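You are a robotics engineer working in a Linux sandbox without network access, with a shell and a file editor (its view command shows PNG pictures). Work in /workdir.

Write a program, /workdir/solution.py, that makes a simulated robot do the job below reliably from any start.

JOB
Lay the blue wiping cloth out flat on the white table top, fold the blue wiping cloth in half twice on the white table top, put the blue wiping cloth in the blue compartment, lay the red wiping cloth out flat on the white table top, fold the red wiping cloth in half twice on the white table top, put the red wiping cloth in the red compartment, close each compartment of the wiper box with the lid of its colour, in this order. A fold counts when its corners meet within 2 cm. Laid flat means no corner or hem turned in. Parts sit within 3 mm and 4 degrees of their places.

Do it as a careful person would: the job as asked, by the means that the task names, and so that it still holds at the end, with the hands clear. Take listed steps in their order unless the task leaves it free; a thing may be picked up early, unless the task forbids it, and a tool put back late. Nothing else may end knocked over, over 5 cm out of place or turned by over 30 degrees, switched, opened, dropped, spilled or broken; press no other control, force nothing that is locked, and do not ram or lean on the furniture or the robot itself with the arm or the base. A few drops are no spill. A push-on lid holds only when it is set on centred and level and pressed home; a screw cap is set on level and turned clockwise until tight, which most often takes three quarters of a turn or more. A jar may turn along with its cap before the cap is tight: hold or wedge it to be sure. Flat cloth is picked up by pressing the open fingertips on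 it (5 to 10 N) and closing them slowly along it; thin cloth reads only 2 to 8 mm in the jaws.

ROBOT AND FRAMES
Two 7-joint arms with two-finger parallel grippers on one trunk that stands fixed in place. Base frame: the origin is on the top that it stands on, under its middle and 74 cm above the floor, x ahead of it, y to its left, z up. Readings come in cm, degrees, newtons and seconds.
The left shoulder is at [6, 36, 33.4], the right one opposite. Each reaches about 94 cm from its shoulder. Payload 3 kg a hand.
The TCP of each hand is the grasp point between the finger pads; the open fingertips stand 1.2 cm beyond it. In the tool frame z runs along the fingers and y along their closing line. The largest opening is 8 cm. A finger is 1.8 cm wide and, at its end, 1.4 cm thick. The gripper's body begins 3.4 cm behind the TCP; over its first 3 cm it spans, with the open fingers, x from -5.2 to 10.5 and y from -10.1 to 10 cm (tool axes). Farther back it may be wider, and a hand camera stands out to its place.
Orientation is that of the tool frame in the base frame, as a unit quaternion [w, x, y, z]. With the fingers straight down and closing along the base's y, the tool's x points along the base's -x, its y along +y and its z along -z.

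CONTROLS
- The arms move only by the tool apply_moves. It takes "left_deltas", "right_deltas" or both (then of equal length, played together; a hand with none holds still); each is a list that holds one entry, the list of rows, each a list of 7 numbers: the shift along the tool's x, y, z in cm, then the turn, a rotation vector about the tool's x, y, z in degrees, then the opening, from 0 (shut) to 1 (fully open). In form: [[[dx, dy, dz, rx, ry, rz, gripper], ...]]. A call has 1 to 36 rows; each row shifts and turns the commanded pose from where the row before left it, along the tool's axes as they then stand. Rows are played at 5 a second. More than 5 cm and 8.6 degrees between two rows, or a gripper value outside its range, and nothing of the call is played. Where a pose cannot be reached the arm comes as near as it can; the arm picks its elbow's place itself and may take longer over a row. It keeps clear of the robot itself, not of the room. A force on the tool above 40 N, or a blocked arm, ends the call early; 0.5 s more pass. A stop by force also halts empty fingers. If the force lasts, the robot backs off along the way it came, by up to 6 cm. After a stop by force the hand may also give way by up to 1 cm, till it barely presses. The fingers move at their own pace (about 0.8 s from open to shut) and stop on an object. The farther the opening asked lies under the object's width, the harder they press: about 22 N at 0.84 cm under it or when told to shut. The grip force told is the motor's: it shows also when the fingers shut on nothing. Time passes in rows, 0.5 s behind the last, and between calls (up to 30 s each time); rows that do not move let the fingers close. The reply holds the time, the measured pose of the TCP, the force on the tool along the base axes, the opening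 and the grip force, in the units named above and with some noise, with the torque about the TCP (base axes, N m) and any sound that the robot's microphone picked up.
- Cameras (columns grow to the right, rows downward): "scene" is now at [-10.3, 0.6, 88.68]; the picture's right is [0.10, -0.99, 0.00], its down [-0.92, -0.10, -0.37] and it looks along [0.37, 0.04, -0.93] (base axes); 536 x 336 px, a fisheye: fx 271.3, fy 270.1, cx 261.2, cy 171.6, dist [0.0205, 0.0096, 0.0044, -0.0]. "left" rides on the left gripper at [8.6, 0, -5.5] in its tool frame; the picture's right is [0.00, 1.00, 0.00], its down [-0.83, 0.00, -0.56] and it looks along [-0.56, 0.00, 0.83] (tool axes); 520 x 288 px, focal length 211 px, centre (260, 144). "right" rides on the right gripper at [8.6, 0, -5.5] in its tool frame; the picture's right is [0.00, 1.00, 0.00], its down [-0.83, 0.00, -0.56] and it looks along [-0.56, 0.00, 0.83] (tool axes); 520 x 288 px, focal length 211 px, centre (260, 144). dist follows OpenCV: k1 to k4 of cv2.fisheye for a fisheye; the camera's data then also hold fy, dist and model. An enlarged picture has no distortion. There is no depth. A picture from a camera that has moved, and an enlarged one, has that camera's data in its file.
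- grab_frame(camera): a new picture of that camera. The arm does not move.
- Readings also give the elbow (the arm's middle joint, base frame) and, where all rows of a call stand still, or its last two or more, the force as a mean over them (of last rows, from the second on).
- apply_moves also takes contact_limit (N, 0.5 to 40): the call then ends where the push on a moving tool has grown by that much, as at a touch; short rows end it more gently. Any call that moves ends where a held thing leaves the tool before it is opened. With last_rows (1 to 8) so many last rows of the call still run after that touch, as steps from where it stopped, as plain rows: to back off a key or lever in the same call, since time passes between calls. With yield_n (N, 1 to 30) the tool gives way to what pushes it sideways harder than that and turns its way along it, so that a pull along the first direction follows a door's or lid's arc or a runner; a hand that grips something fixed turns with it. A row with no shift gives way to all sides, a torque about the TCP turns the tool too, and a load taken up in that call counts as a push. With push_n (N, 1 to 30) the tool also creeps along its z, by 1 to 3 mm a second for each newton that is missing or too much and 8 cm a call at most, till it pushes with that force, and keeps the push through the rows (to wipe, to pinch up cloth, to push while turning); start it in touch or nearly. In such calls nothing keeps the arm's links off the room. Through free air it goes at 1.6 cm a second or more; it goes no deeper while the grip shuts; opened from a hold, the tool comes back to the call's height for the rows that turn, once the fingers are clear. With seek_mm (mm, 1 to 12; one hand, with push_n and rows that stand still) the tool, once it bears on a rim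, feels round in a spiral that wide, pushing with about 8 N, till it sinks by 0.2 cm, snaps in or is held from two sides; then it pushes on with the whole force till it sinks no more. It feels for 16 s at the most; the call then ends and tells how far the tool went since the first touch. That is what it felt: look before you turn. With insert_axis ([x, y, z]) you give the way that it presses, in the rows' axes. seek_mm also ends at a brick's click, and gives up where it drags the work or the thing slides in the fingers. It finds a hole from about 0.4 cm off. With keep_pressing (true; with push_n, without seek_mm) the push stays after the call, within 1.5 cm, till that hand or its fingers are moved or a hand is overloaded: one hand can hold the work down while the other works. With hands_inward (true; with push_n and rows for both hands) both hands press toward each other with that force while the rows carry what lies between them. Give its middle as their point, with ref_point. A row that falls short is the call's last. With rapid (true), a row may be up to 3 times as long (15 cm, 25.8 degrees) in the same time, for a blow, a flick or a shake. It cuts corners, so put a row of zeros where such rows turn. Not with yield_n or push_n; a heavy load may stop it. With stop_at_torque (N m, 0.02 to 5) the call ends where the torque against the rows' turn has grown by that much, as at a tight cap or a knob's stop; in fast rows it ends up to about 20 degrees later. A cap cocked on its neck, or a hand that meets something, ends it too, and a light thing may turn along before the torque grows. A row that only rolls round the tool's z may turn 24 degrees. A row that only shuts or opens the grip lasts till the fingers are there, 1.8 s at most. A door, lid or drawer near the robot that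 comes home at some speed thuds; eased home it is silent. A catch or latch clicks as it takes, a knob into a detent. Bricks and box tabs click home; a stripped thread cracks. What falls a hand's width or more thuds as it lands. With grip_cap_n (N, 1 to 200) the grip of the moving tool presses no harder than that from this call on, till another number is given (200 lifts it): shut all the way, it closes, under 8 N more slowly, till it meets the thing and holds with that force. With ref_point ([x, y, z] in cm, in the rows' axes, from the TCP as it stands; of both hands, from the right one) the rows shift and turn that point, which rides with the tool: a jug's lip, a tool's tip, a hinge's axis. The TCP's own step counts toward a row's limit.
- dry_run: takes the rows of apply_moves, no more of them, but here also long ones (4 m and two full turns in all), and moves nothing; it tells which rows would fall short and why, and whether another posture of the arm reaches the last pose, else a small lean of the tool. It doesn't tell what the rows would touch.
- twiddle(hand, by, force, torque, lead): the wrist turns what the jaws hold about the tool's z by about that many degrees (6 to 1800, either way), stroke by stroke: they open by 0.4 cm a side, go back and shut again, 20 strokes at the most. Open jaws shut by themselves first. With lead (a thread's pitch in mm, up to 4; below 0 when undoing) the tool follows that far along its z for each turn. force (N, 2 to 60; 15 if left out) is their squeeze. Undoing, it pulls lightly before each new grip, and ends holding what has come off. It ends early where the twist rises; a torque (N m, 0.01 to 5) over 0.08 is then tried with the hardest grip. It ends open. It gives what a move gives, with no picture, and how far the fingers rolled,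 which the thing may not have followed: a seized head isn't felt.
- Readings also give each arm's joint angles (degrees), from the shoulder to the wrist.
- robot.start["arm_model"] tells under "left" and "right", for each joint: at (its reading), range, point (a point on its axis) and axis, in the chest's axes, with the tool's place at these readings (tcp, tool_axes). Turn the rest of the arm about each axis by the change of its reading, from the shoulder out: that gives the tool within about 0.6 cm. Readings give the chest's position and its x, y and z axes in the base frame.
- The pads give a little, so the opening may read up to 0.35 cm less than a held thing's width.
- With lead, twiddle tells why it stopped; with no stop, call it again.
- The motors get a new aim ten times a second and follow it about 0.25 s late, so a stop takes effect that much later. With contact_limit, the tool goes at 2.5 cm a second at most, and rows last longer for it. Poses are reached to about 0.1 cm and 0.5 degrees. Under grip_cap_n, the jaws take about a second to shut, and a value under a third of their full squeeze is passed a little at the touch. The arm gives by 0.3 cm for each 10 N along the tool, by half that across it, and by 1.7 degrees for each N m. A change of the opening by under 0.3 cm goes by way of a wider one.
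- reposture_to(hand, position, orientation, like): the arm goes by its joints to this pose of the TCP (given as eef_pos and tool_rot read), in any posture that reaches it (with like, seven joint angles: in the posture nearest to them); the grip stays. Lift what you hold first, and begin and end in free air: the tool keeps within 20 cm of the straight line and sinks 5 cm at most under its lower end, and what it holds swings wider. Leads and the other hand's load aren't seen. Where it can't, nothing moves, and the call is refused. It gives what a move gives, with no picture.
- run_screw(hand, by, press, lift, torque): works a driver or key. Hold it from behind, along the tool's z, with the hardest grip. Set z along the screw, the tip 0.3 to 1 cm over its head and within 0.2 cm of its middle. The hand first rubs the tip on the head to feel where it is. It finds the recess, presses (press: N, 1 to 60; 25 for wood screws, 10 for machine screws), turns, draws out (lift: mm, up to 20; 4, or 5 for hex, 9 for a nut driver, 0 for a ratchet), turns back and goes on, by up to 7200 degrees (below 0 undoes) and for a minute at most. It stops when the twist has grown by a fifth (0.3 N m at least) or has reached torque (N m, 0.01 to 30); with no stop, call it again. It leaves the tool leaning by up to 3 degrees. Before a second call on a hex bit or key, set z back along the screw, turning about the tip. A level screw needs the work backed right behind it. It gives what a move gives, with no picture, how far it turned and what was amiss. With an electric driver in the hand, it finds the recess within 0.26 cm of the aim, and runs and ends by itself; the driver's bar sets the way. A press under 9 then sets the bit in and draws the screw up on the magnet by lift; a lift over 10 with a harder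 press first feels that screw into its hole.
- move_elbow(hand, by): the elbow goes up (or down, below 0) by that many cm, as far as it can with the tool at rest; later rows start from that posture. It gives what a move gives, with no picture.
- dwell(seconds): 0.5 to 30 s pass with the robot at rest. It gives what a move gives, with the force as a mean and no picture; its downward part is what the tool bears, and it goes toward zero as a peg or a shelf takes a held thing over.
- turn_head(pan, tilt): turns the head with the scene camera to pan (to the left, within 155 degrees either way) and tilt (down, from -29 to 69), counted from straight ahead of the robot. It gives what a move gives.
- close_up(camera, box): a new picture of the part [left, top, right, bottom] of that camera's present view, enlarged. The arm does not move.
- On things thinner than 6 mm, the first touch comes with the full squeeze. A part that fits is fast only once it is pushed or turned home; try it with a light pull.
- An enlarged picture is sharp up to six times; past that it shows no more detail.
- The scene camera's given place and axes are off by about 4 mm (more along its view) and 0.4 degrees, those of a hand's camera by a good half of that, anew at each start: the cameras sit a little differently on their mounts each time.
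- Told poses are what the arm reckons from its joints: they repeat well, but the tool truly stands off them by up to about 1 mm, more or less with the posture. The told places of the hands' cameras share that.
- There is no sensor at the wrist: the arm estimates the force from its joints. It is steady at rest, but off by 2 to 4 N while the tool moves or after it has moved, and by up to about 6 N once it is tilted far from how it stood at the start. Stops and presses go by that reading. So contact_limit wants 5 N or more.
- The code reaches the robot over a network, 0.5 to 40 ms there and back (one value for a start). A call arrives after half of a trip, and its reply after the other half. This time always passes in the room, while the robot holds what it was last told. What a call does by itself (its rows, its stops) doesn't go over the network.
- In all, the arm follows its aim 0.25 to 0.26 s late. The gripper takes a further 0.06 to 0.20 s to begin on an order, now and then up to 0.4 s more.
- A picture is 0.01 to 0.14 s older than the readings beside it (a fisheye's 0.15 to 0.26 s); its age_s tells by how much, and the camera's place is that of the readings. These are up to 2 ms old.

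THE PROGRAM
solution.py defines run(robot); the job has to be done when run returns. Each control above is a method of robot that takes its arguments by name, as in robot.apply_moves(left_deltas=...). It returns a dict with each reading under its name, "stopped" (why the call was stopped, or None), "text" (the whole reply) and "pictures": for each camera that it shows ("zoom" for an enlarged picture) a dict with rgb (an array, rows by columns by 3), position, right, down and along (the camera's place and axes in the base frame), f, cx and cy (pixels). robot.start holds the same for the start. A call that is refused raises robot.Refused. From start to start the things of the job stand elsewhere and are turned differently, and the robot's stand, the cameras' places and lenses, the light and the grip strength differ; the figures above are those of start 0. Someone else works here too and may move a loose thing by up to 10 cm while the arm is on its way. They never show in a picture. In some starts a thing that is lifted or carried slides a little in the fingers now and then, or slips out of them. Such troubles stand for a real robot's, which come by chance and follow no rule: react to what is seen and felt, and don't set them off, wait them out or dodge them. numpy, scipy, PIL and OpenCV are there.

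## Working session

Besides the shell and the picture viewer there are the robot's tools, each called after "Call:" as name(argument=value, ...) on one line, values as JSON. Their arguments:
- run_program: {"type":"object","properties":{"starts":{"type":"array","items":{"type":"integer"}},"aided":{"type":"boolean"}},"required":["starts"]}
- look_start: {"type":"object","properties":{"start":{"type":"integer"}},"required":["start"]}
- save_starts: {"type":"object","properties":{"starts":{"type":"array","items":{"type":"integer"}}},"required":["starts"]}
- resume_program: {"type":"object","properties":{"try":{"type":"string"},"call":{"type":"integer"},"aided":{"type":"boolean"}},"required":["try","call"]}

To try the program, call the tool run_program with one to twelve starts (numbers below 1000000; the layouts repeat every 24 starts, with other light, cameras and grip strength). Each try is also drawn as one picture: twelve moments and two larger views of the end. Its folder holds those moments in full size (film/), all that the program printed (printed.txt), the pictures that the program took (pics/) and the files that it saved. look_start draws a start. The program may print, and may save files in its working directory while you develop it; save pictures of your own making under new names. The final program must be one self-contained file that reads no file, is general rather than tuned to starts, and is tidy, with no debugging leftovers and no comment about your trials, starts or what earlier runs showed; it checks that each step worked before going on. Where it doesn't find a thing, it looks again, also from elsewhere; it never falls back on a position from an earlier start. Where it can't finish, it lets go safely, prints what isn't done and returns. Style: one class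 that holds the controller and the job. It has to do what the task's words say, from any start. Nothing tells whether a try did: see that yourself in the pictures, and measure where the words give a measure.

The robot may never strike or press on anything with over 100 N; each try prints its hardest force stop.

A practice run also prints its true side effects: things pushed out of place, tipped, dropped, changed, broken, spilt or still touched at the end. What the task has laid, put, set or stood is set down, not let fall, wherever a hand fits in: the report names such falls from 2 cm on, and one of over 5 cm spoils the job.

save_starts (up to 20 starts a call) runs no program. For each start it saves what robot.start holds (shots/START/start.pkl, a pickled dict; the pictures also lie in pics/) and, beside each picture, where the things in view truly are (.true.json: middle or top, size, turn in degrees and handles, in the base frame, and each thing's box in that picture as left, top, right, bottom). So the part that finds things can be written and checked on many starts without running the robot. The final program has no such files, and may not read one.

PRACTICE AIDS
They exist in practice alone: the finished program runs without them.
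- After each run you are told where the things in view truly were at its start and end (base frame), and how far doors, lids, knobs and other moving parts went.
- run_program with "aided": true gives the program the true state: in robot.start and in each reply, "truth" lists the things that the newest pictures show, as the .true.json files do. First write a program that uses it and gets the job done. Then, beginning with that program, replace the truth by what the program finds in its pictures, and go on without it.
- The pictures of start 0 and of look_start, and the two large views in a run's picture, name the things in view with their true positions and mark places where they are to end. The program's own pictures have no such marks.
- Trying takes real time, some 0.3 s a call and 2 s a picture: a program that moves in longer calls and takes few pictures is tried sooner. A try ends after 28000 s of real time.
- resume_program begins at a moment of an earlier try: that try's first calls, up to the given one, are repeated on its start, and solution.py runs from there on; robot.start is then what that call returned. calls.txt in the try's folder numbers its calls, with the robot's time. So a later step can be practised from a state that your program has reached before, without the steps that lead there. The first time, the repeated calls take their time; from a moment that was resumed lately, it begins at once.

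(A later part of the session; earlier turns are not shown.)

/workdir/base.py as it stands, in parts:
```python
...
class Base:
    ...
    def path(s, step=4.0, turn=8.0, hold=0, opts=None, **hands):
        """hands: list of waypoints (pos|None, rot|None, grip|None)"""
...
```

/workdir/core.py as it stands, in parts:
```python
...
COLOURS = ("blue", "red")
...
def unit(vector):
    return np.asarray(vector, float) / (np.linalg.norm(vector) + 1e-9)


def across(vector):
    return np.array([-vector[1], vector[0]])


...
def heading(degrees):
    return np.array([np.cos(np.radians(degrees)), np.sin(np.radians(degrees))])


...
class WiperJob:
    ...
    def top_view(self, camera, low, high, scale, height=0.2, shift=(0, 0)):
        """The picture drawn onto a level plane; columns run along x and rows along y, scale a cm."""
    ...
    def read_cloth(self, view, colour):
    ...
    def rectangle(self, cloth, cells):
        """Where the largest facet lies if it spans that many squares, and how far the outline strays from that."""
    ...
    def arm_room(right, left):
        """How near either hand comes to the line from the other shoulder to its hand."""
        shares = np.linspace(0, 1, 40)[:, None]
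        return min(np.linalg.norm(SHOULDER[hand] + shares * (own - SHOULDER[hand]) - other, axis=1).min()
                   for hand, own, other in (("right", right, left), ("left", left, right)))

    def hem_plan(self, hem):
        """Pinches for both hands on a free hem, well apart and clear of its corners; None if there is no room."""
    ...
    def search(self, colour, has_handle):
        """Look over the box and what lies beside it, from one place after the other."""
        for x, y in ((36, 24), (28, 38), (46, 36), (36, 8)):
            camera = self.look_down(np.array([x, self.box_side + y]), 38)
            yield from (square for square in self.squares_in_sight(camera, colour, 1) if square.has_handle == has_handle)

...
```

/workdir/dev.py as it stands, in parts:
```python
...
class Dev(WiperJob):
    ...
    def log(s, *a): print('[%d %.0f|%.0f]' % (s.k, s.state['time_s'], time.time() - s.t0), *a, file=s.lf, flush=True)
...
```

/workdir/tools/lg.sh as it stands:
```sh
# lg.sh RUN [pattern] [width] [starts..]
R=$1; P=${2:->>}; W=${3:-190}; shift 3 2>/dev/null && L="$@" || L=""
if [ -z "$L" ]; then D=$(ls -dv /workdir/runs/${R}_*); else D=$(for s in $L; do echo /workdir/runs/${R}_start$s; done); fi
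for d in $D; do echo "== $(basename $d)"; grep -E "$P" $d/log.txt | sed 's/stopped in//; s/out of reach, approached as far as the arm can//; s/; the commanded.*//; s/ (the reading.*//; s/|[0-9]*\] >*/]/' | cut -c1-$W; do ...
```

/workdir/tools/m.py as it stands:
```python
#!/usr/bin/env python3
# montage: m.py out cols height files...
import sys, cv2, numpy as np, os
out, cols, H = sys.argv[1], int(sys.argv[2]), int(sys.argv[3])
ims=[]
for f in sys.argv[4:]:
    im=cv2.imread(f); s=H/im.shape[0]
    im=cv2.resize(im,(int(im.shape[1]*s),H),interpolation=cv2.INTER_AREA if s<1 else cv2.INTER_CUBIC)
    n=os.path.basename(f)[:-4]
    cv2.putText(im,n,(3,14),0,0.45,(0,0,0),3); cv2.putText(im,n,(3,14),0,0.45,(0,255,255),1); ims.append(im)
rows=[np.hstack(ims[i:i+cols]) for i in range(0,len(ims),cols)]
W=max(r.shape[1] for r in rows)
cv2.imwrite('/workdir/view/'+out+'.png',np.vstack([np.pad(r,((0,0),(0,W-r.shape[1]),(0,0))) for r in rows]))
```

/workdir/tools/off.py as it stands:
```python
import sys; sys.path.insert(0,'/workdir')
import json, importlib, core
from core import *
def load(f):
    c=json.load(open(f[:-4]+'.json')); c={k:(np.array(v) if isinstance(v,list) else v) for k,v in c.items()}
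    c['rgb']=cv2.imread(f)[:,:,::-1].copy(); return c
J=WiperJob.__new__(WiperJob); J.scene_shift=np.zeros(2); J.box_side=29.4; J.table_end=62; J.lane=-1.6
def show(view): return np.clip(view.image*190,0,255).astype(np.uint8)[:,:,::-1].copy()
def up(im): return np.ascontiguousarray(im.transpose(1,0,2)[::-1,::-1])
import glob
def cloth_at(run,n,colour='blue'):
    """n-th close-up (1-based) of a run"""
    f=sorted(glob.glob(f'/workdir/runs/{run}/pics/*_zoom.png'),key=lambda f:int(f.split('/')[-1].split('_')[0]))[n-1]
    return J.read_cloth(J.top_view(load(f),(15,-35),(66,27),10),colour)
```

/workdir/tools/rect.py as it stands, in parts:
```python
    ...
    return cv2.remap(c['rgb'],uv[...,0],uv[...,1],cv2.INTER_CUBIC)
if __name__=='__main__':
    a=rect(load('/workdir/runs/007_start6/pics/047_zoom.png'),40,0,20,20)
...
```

```bash
cd /workdir; bash tools/lg.sh 029 '>>' 170 | sed 's/ q .*//';  python3 tools/m.py a 4 330 runs/029*/z*.png runs/029*/v*box*
```

```text
== 029_start18
[4 289] see v01 area 208 [9] (3, 3) lack 0.7 exc 0.6 open 0.25 top 2.1 pair 1.0 all 1.5 [[39.6,-14.0,0.1],[40.6,-13.9,0.1],[39.6,-13.2,1.0],[39.4,-13.4,0.3]]
[6 293] seat [28.68,33.85,-0.18,18.12] wiper box [38.5,34.0,2.5] yaw 90.0 tilt 0
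[13 304] STOP  row 1 (left hand): the held thing left the tool
[13 304] pinch True l [53,-7,-93] w0.18
[15 310] held [28.7,15.8,4.9] 0.18 open 0.24 top 4.2 pair 1.0 all 1.5 [[37.8,4.5,0.1],[37.6,5.5,0.1],[37.1,4.4,1.0],[37.2,4.2,0.3]]
[17 312] held [28.7,22.2,10.4] 0.18 open 0.17 top 9.6 pair 1.3 all 1.6 [[36.3,14.1,0.1],[36.3,15.4,0.1],[35.6,14.0,0.6],[35.7,13.9,0.3]]
[19 314] held [28.7,26.8,10.4] 0.18 open 0.18 top 9.7 pair 1.3 all 1.7 [[35.5,16.5,0.1],[35.6,17.8,0.1],[34.9,16.5,0.5],[34.9,16.3,0.3]]
[21 315] held [28.7,32.8,8.5] 0.18 open 0.20 top 8.0 pair 1.8 all 2.4 [[35.6,23.0,0.4],[35.3,23.8,0.7],[35.4,21.9,2.2],[34.9,22.6,0.6]]
[23 317] held [28.8,39.8,5.8] 0.18 open 0.24 top 4.9 pair 0.9 all 1.5 [[35.3,25.9,0.5],[35.6,27.1,0.5],[35.2,26.8,1.3],[34.8,25.9,0.9]]
[25 319] held [28.8,39.0,3.4] 0.18 open 0.25 top 3.7 pair 0.9 all 1.5 [[35.3,25.9,0.5],[35.6,27.0,0.5],[35.2,26.7,1.2],[34.7,25.8,0.7]]
[28 324] seat [28.7,33.87,-0.37,18.1] wiper box [38.5,34.0,2.5] yaw 90.0 tilt 0[ WARN:0@0.058] global loadsave.cpp:275 findDecoder imread_('runs/029*/v*box*'): can't open/read file: check file path/integrity
Traceback (most recent call last):
  File "/workdir/tools/m.py", line 7, in <module>
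    im=cv2.imread(f); s=H/im.shape[0]
                          ^^^^^^^^
AttributeError: 'NoneType' object has no attribute 'shape'
```

View /workdir/view/a.png

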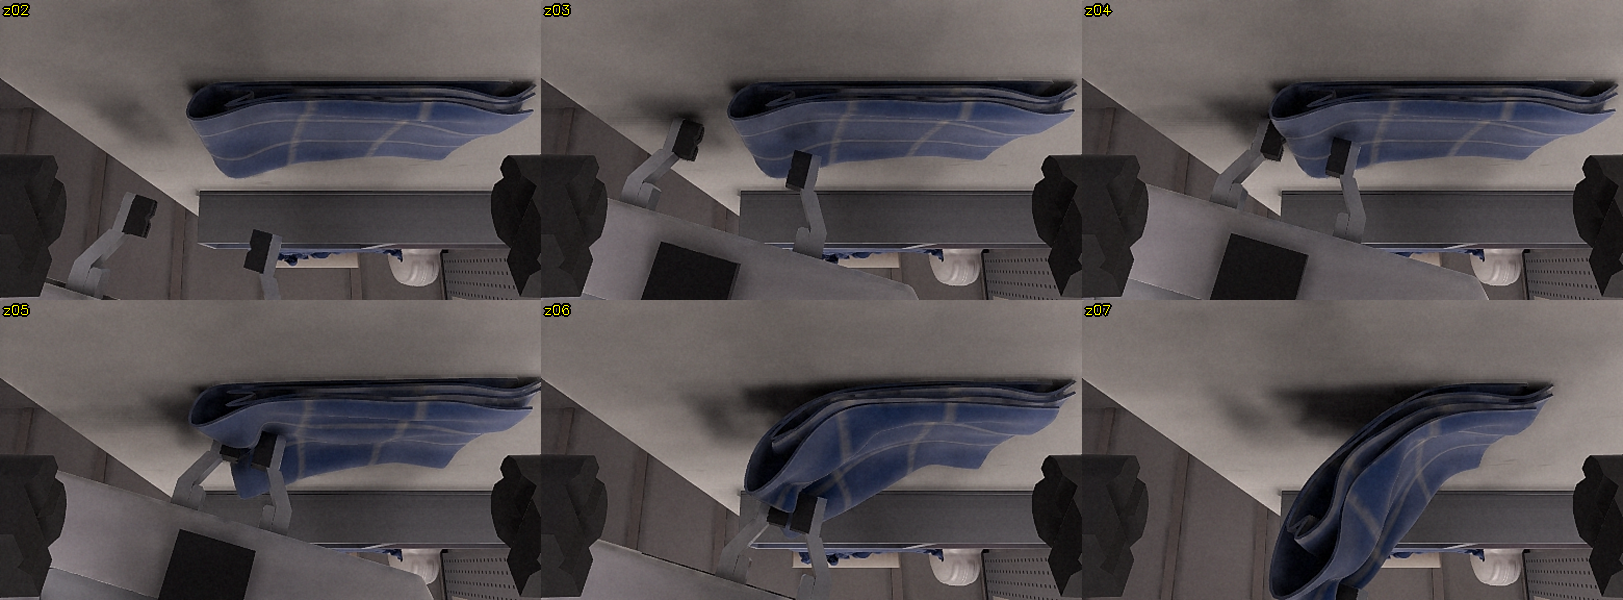

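```bash
cd /workdir && python3 tools/m.py a 4 300 runs/029*/z*.png $(ls runs/029*/pics/*_left.png | tail -1); bash tools/lg.sh 029 'app l' 170 | sed -n 4,10p
```

```text
[7 298]app l [53.18,-7.36,9.85] F [-2.0,-1.0,1.0] w 4.58 q [24,48,30,86,-41,77,-24]
[9 299]app l [53.91,-6.96,2.43] F [-2.0,-0.0,0.0] w 4.58 q [26,56,27,83,-43,71,-22]
[10 300]app l [53.95,-7.02,1.93] F [-3.0,1.0,4.0] w 4.58 q [26,57,27,83,-44,71,-23]
[11 300]app l [53.98,-7.05,1.9] F [-4.0,2.0,7.0] w 4.6 q [26,57,27,83,-44,71,-23]
[12 302]app l [51.73,-6.95,1.9] F [2.0,-2.0,7.0] w 0.5 q [25,55,28,88,-45,69,-20]
[13 304]app l [51.59,-6.86,3.36] F [-1.0,-2.0,-1.0] w 0.18 q [25,53,29,89,-44,70,-20]
[14 310]app l [28.66,15.8,4.9] F [-0.0,-2.0,-1.0] w 0.18 q [-6,13,39,158,10,34,24]
```

View /workdir/view/a.png

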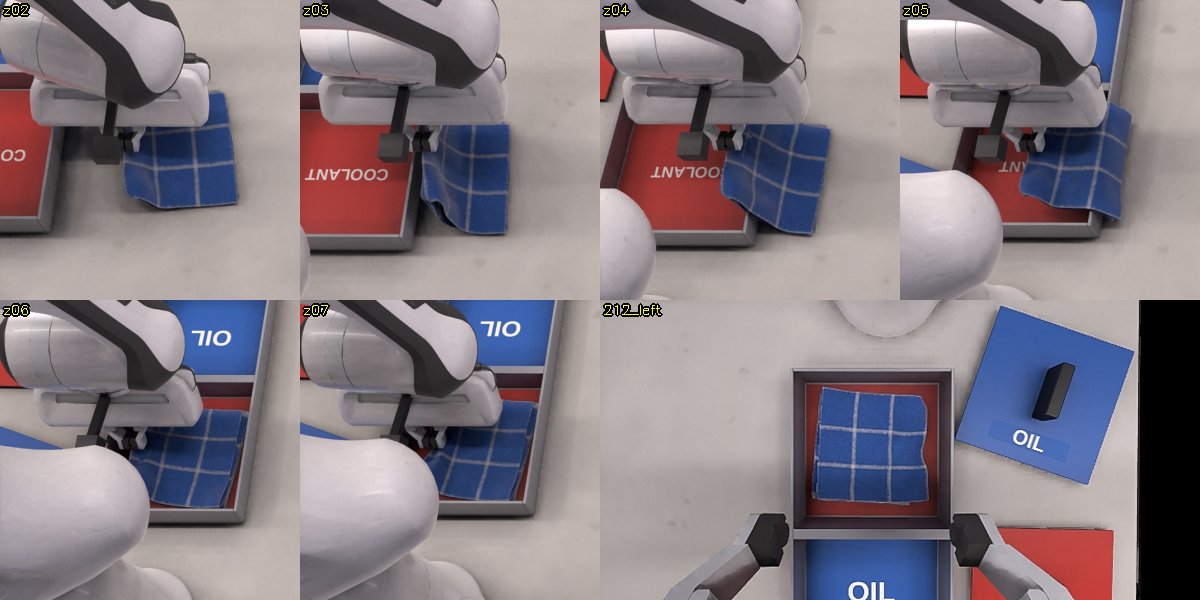

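```bash
cd /workdir && cat > tools/flatstat.py <<'E'
import sys,re; sys.path.insert(0,'/workdir/tools')
from off import *
def seen(runs):
    for d in sorted(sum((glob.glob(f'/workdir/runs/{r}_*') for r in runs),[])):
        zs=sorted(glob.glob(d+'/pics/*_zoom.png'),key=lambda f:int(f.split('/')[-1].split('_')[0]))
        ls=[l for l in open(d+'/log.txt') if '>> see' in l]
        for f,l in zip(zs[-len(ls):],ls):
            m=re.search(r'(\[\[.*\]\])',l)
            if m: yield d.split('/')[-1],f,l,np.array(eval(m.group(1)))
def read(f,T,h):
    v=lambda: J.top_view(load(f),(12,-35),(66,24),10,h)
    cs=[c for c in (J.read_cloth(v(),k) for k in COLOURS) if c]
    return max(cs,key=lambda c:sum(len(f.cells) for f in c.facets))
if __name__=='__main__':
  out=[]
  for d,f,l,T in seen(sys.argv[1:]):
    if '(6, 6)' not in l: continue
    c=read(f,T,0.2); q=J.rectangle(c,(6,6))
    if not q: continue
    dirs=[unit(np.array([a,b])@q.axes) for a in (1,-1) for b in (1,-1)]
    tips=np.array([q.middle+20.85*o for o in dirs]); TT=np.array([min(T,key=lambda t:np.linalg.norm(t[:2]-p)) for p in tips])
    off=np.median(TT[:,:2]-tips,0)
    for o,p,t in zip(dirs,tips,TT):
        out.append((-cv2.pointPolygonTest(c.outline,tuple(p),True),-(t[:2]-p-off)@o,t[2],o[0]))
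  out=np.array(out)
  import matplotlib; matplotlib.use('Agg'); import matplotlib.pyplot as P
  fig,ax=P.subplots(1,2,figsize=(12,4.5))
  for a,k in zip(ax,(out[:,3]>0,out[:,3]<0)):
    s=a.scatter(out[k,0],out[k,1],c=out[k,2],vmin=0,vmax=3,cmap='jet',s=14); a.set_xlim(-1,4); a.set_ylim(-1,6); a.grid()
  P.colorbar(s); P.tight_layout(); P.savefig('/workdir/view/a.png',dpi=90)
E
python3 tools/flatstat.py 026; python3 - <<'E'
import sys; sys.path.insert(0,'tools')
from off import *
for hd in (0,15,25,35,45,-25,-35):
    C=np.array([39,-0.6]); r=[]
    for k in range(4):
        o=heading(hd+90*k); al=across(o)*np.sign(across(o)[1]+1e-9)
        hem=SimpleNamespace(row=[C+12.5*o+t*al for t in np.arange(-12.5,13,5)],inward=-o,along=al,corners=[True,True])
        p=J.hem_plan(hem); sp=[C+13.9*o+t*al for t in (-10.5,10.5)]
        r.append((hd+90*k,bool(p),round(max(J.arm_room(*sp),J.arm_room(*sp[::-1])),1)))
    print(hd,r)
E
bash tools/lg.sh 026 . 150 18 | grep -E '^\[(31[7-9]|32[0-2]) '
```

```text
0 [(0, True, np.float64(21.0)), (90, True, np.float64(15.8)), (180, True, np.float64(21.0)), (270, True, np.float64(15.9))]
15 [(15, True, np.float64(21.0)), (105, True, np.float64(14.2)), (195, True, np.float64(21.0)), (285, True, np.float64(18.3))]
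25 [(25, True, np.float64(21.0)), (115, False, np.float64(16.8)), (205, True, np.float64(21.0)), (295, True, np.float64(19.4))]
35 [(35, False, np.float64(21.0)), (125, False, np.float64(19.0)), (215, True, np.float64(21.0)), (305, True, np.float64(20.3))]
45 [(45, False, np.float64(20.8)), (135, False, np.float64(20.5)), (225, True, np.float64(20.3)), (315, True, np.float64(20.8))]
-25 [(-25, True, np.float64(21.0)), (65, False, np.float64(19.3)), (155, True, np.float64(21.0)), (245, True, np.float64(16.5))]
-35 [(-35, True, np.float64(21.0)), (55, False, np.float64(20.2)), (145, False, np.float64(21.0)), (235, True, np.float64(18.7))]
[317 590]app r [30.86,-4.6,9.87] F [0.0,-1.0,0.0] w 4.02 q [25,6,33,158,53,5,-82]
[317 590]app l [31.42,7.69,9.97] F [-1.0,1.0,1.0] w 3.98 q [-24,8,74,163,36,4,-80]
[318 590] shift right [0.1,-0.1] 0.96
[319 590] shift left [0.1,0.0] 1.00
[320 591]app r [31.04,-4.74,5.71] F [-1.0,-1.0,-1.0] w 4.02 q [19,19,40,154,64,-5,-96]
[320 591]app l [31.58,7.6,5.83] F [0.0,-0.0,0.0] w 3.98 q [-2,18,47,163,17,-5,-69]
[320 591] STOP  row 3 (left hand): the arm was blocked (arm near the other arm)
[321 594]app r [30.95,-4.69,2.67] F [-0.0,-0.0,0.0] w 4.02 q [11,30,46,152,62,-14,-99]
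[321 594]app l [31.54,7.6,2.68] F [-1.0,0.0,0.0] w 3.98 q [6,26,38,161,17,-11,-70]
[321 594] STOP  row 13 (left hand): the arm was blocked (arm near the other arm)
[322 595]app r [30.99,-4.71,2.45] F [-1.0,-0.0,-0.0] w 4.02 q [10,31,46,152,62,-15,-99]
[322 595]app l [31.58,7.66,2.43] F [-0.0,-0.0,1.0] w 3.98 q [6,26,37,160,17,-11,-71]Traceback (most recent call last):
  File "/workdir/tools/flatstat.py", line 26, in <module>
    import matplotlib; matplotlib.use('Agg'); import matplotlib.pyplot as P
    ^^^^^^^^^^^^^^^^^
ModuleNotFoundError: No module named 'matplotlib'
```

View /workdir/view/a.png

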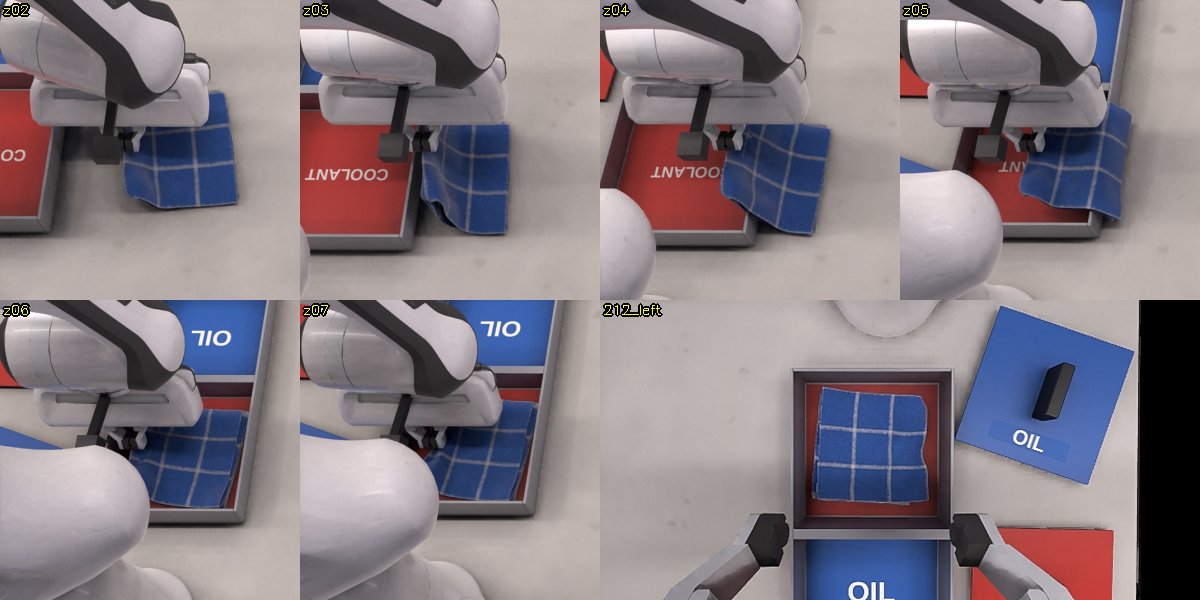

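```bash
cd /workdir && python3 - <<'E'
t=open('tools/flatstat.py').read(); t=t[:t.index('  import matplotlib')]+'''  for nm,k in (('far',out[:,3]>0),('near',out[:,3]<0)):
    print(nm)
    for a,b in zip((-3,0,.3,.6,.8,1,1.2,1.5,2,2.5),(0,.3,.6,.8,1,1.2,1.5,2,2.5,9)):
        o=out[k&(out[:,0]>a)&(out[:,0]<=b)]
        if len(o): print(' lack %.1f..%.1f n=%d'%(a,b,len(o)),'in',np.round(np.percentile(o[:,1],[0,50,90,100]),1),'z',np.round(np.percentile(o[:,2],[0,50,100]),1),'worst',np.round(o[np.argsort(-o[:,1])[:3],1:3],1).tolist())
'''
open('tools/flatstat.py','w').write(t)
E
python3 tools/flatstat.py 026
```

```text
far
 lack 0.3..0.6 n=54 in [-0.   0.3  0.7  0.9] z [0.1 1.  1.7] worst [[0.9, 1.7], [0.8, 1.4], [0.8, 1.3]]
 lack 0.6..0.8 n=23 in [0.1 0.6 1.1 2.4] z [0.1 0.7 1.8] worst [[2.4, 0.1], [2.3, 0.1], [1.1, 0.1]]
 lack 0.8..1.0 n=20 in [0.2 0.6 1.6 2.4] z [0.1 0.6 1.9] worst [[2.4, 0.1], [1.6, 1.9], [1.6, 1.6]]
 lack 1.0..1.2 n=6 in [0.3 0.9 1.2 1.4] z [0.1 0.2 1.2] worst [[1.4, 1.2], [1.0, 0.1], [0.9, 0.1]]
 lack 1.2..1.5 n=10 in [0.6 0.9 2.1 2.2] z [0.1 0.3 2.5] worst [[2.2, 2.5], [2.1, 1.8], [1.1, 0.1]]
 lack 1.5..2.0 n=7 in [0.7 1.3 2.1 2.7] z [0.1 0.1 0.4] worst [[2.7, 0.1], [1.8, 0.1], [1.4, 0.4]]
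 lack 2.5..9.0 n=4 in [3.7 4.8 7.3 8.2] z [0.1 0.2 2.4] worst [[8.2, 0.1], [4.9, 2.4], [4.7, 0.1]]
near
 lack 0.3..0.6 n=20 in [0.  0.1 0.4 0.4] z [0.1 0.1 0.1] worst [[0.4, 0.1], [0.4, 0.1], [0.3, 0.1]]
 lack 0.6..0.8 n=24 in [-0.   0.2  0.4  1.2] z [0.1 0.1 0.5] worst [[1.2, 0.1], [0.5, 0.1], [0.4, 0.2]]
 lack 0.8..1.0 n=14 in [0.1 0.3 0.4 0.7] z [0.1 0.1 0.7] worst [[0.7, 0.1], [0.5, 0.6], [0.4, 0.1]]
 lack 1.0..1.2 n=8 in [0.1 0.3 0.5 0.5] z [0.4 1.  1.3] worst [[0.5, 0.9], [0.5, 0.4], [0.5, 0.8]]
 lack 1.2..1.5 n=7 in [0.2 0.4 1.  1.4] z [0.1 1.3 1.6] worst [[1.4, 1.4], [0.7, 0.1], [0.4, 1.6]]
 lack 1.5..2.0 n=21 in [0.7 1.3 1.7 2.1] z [0.1 1.3 2.3] worst [[2.1, 0.1], [1.8, 0.1], [1.7, 0.1]]
 lack 2.0..2.5 n=7 in [1.5 2.2 2.4 2.4] z [0.1 0.1 1.5] worst [[2.4, 0.1], [2.4, 0.1], [2.3, 0.1]]
 lack 2.5..9.0 n=23 in [1.3 6.7 7.4 9.5] z [0.1 0.1 3. ] worst [[9.5, 0.1], [7.4, 0.1], [7.4, 0.1]]
```

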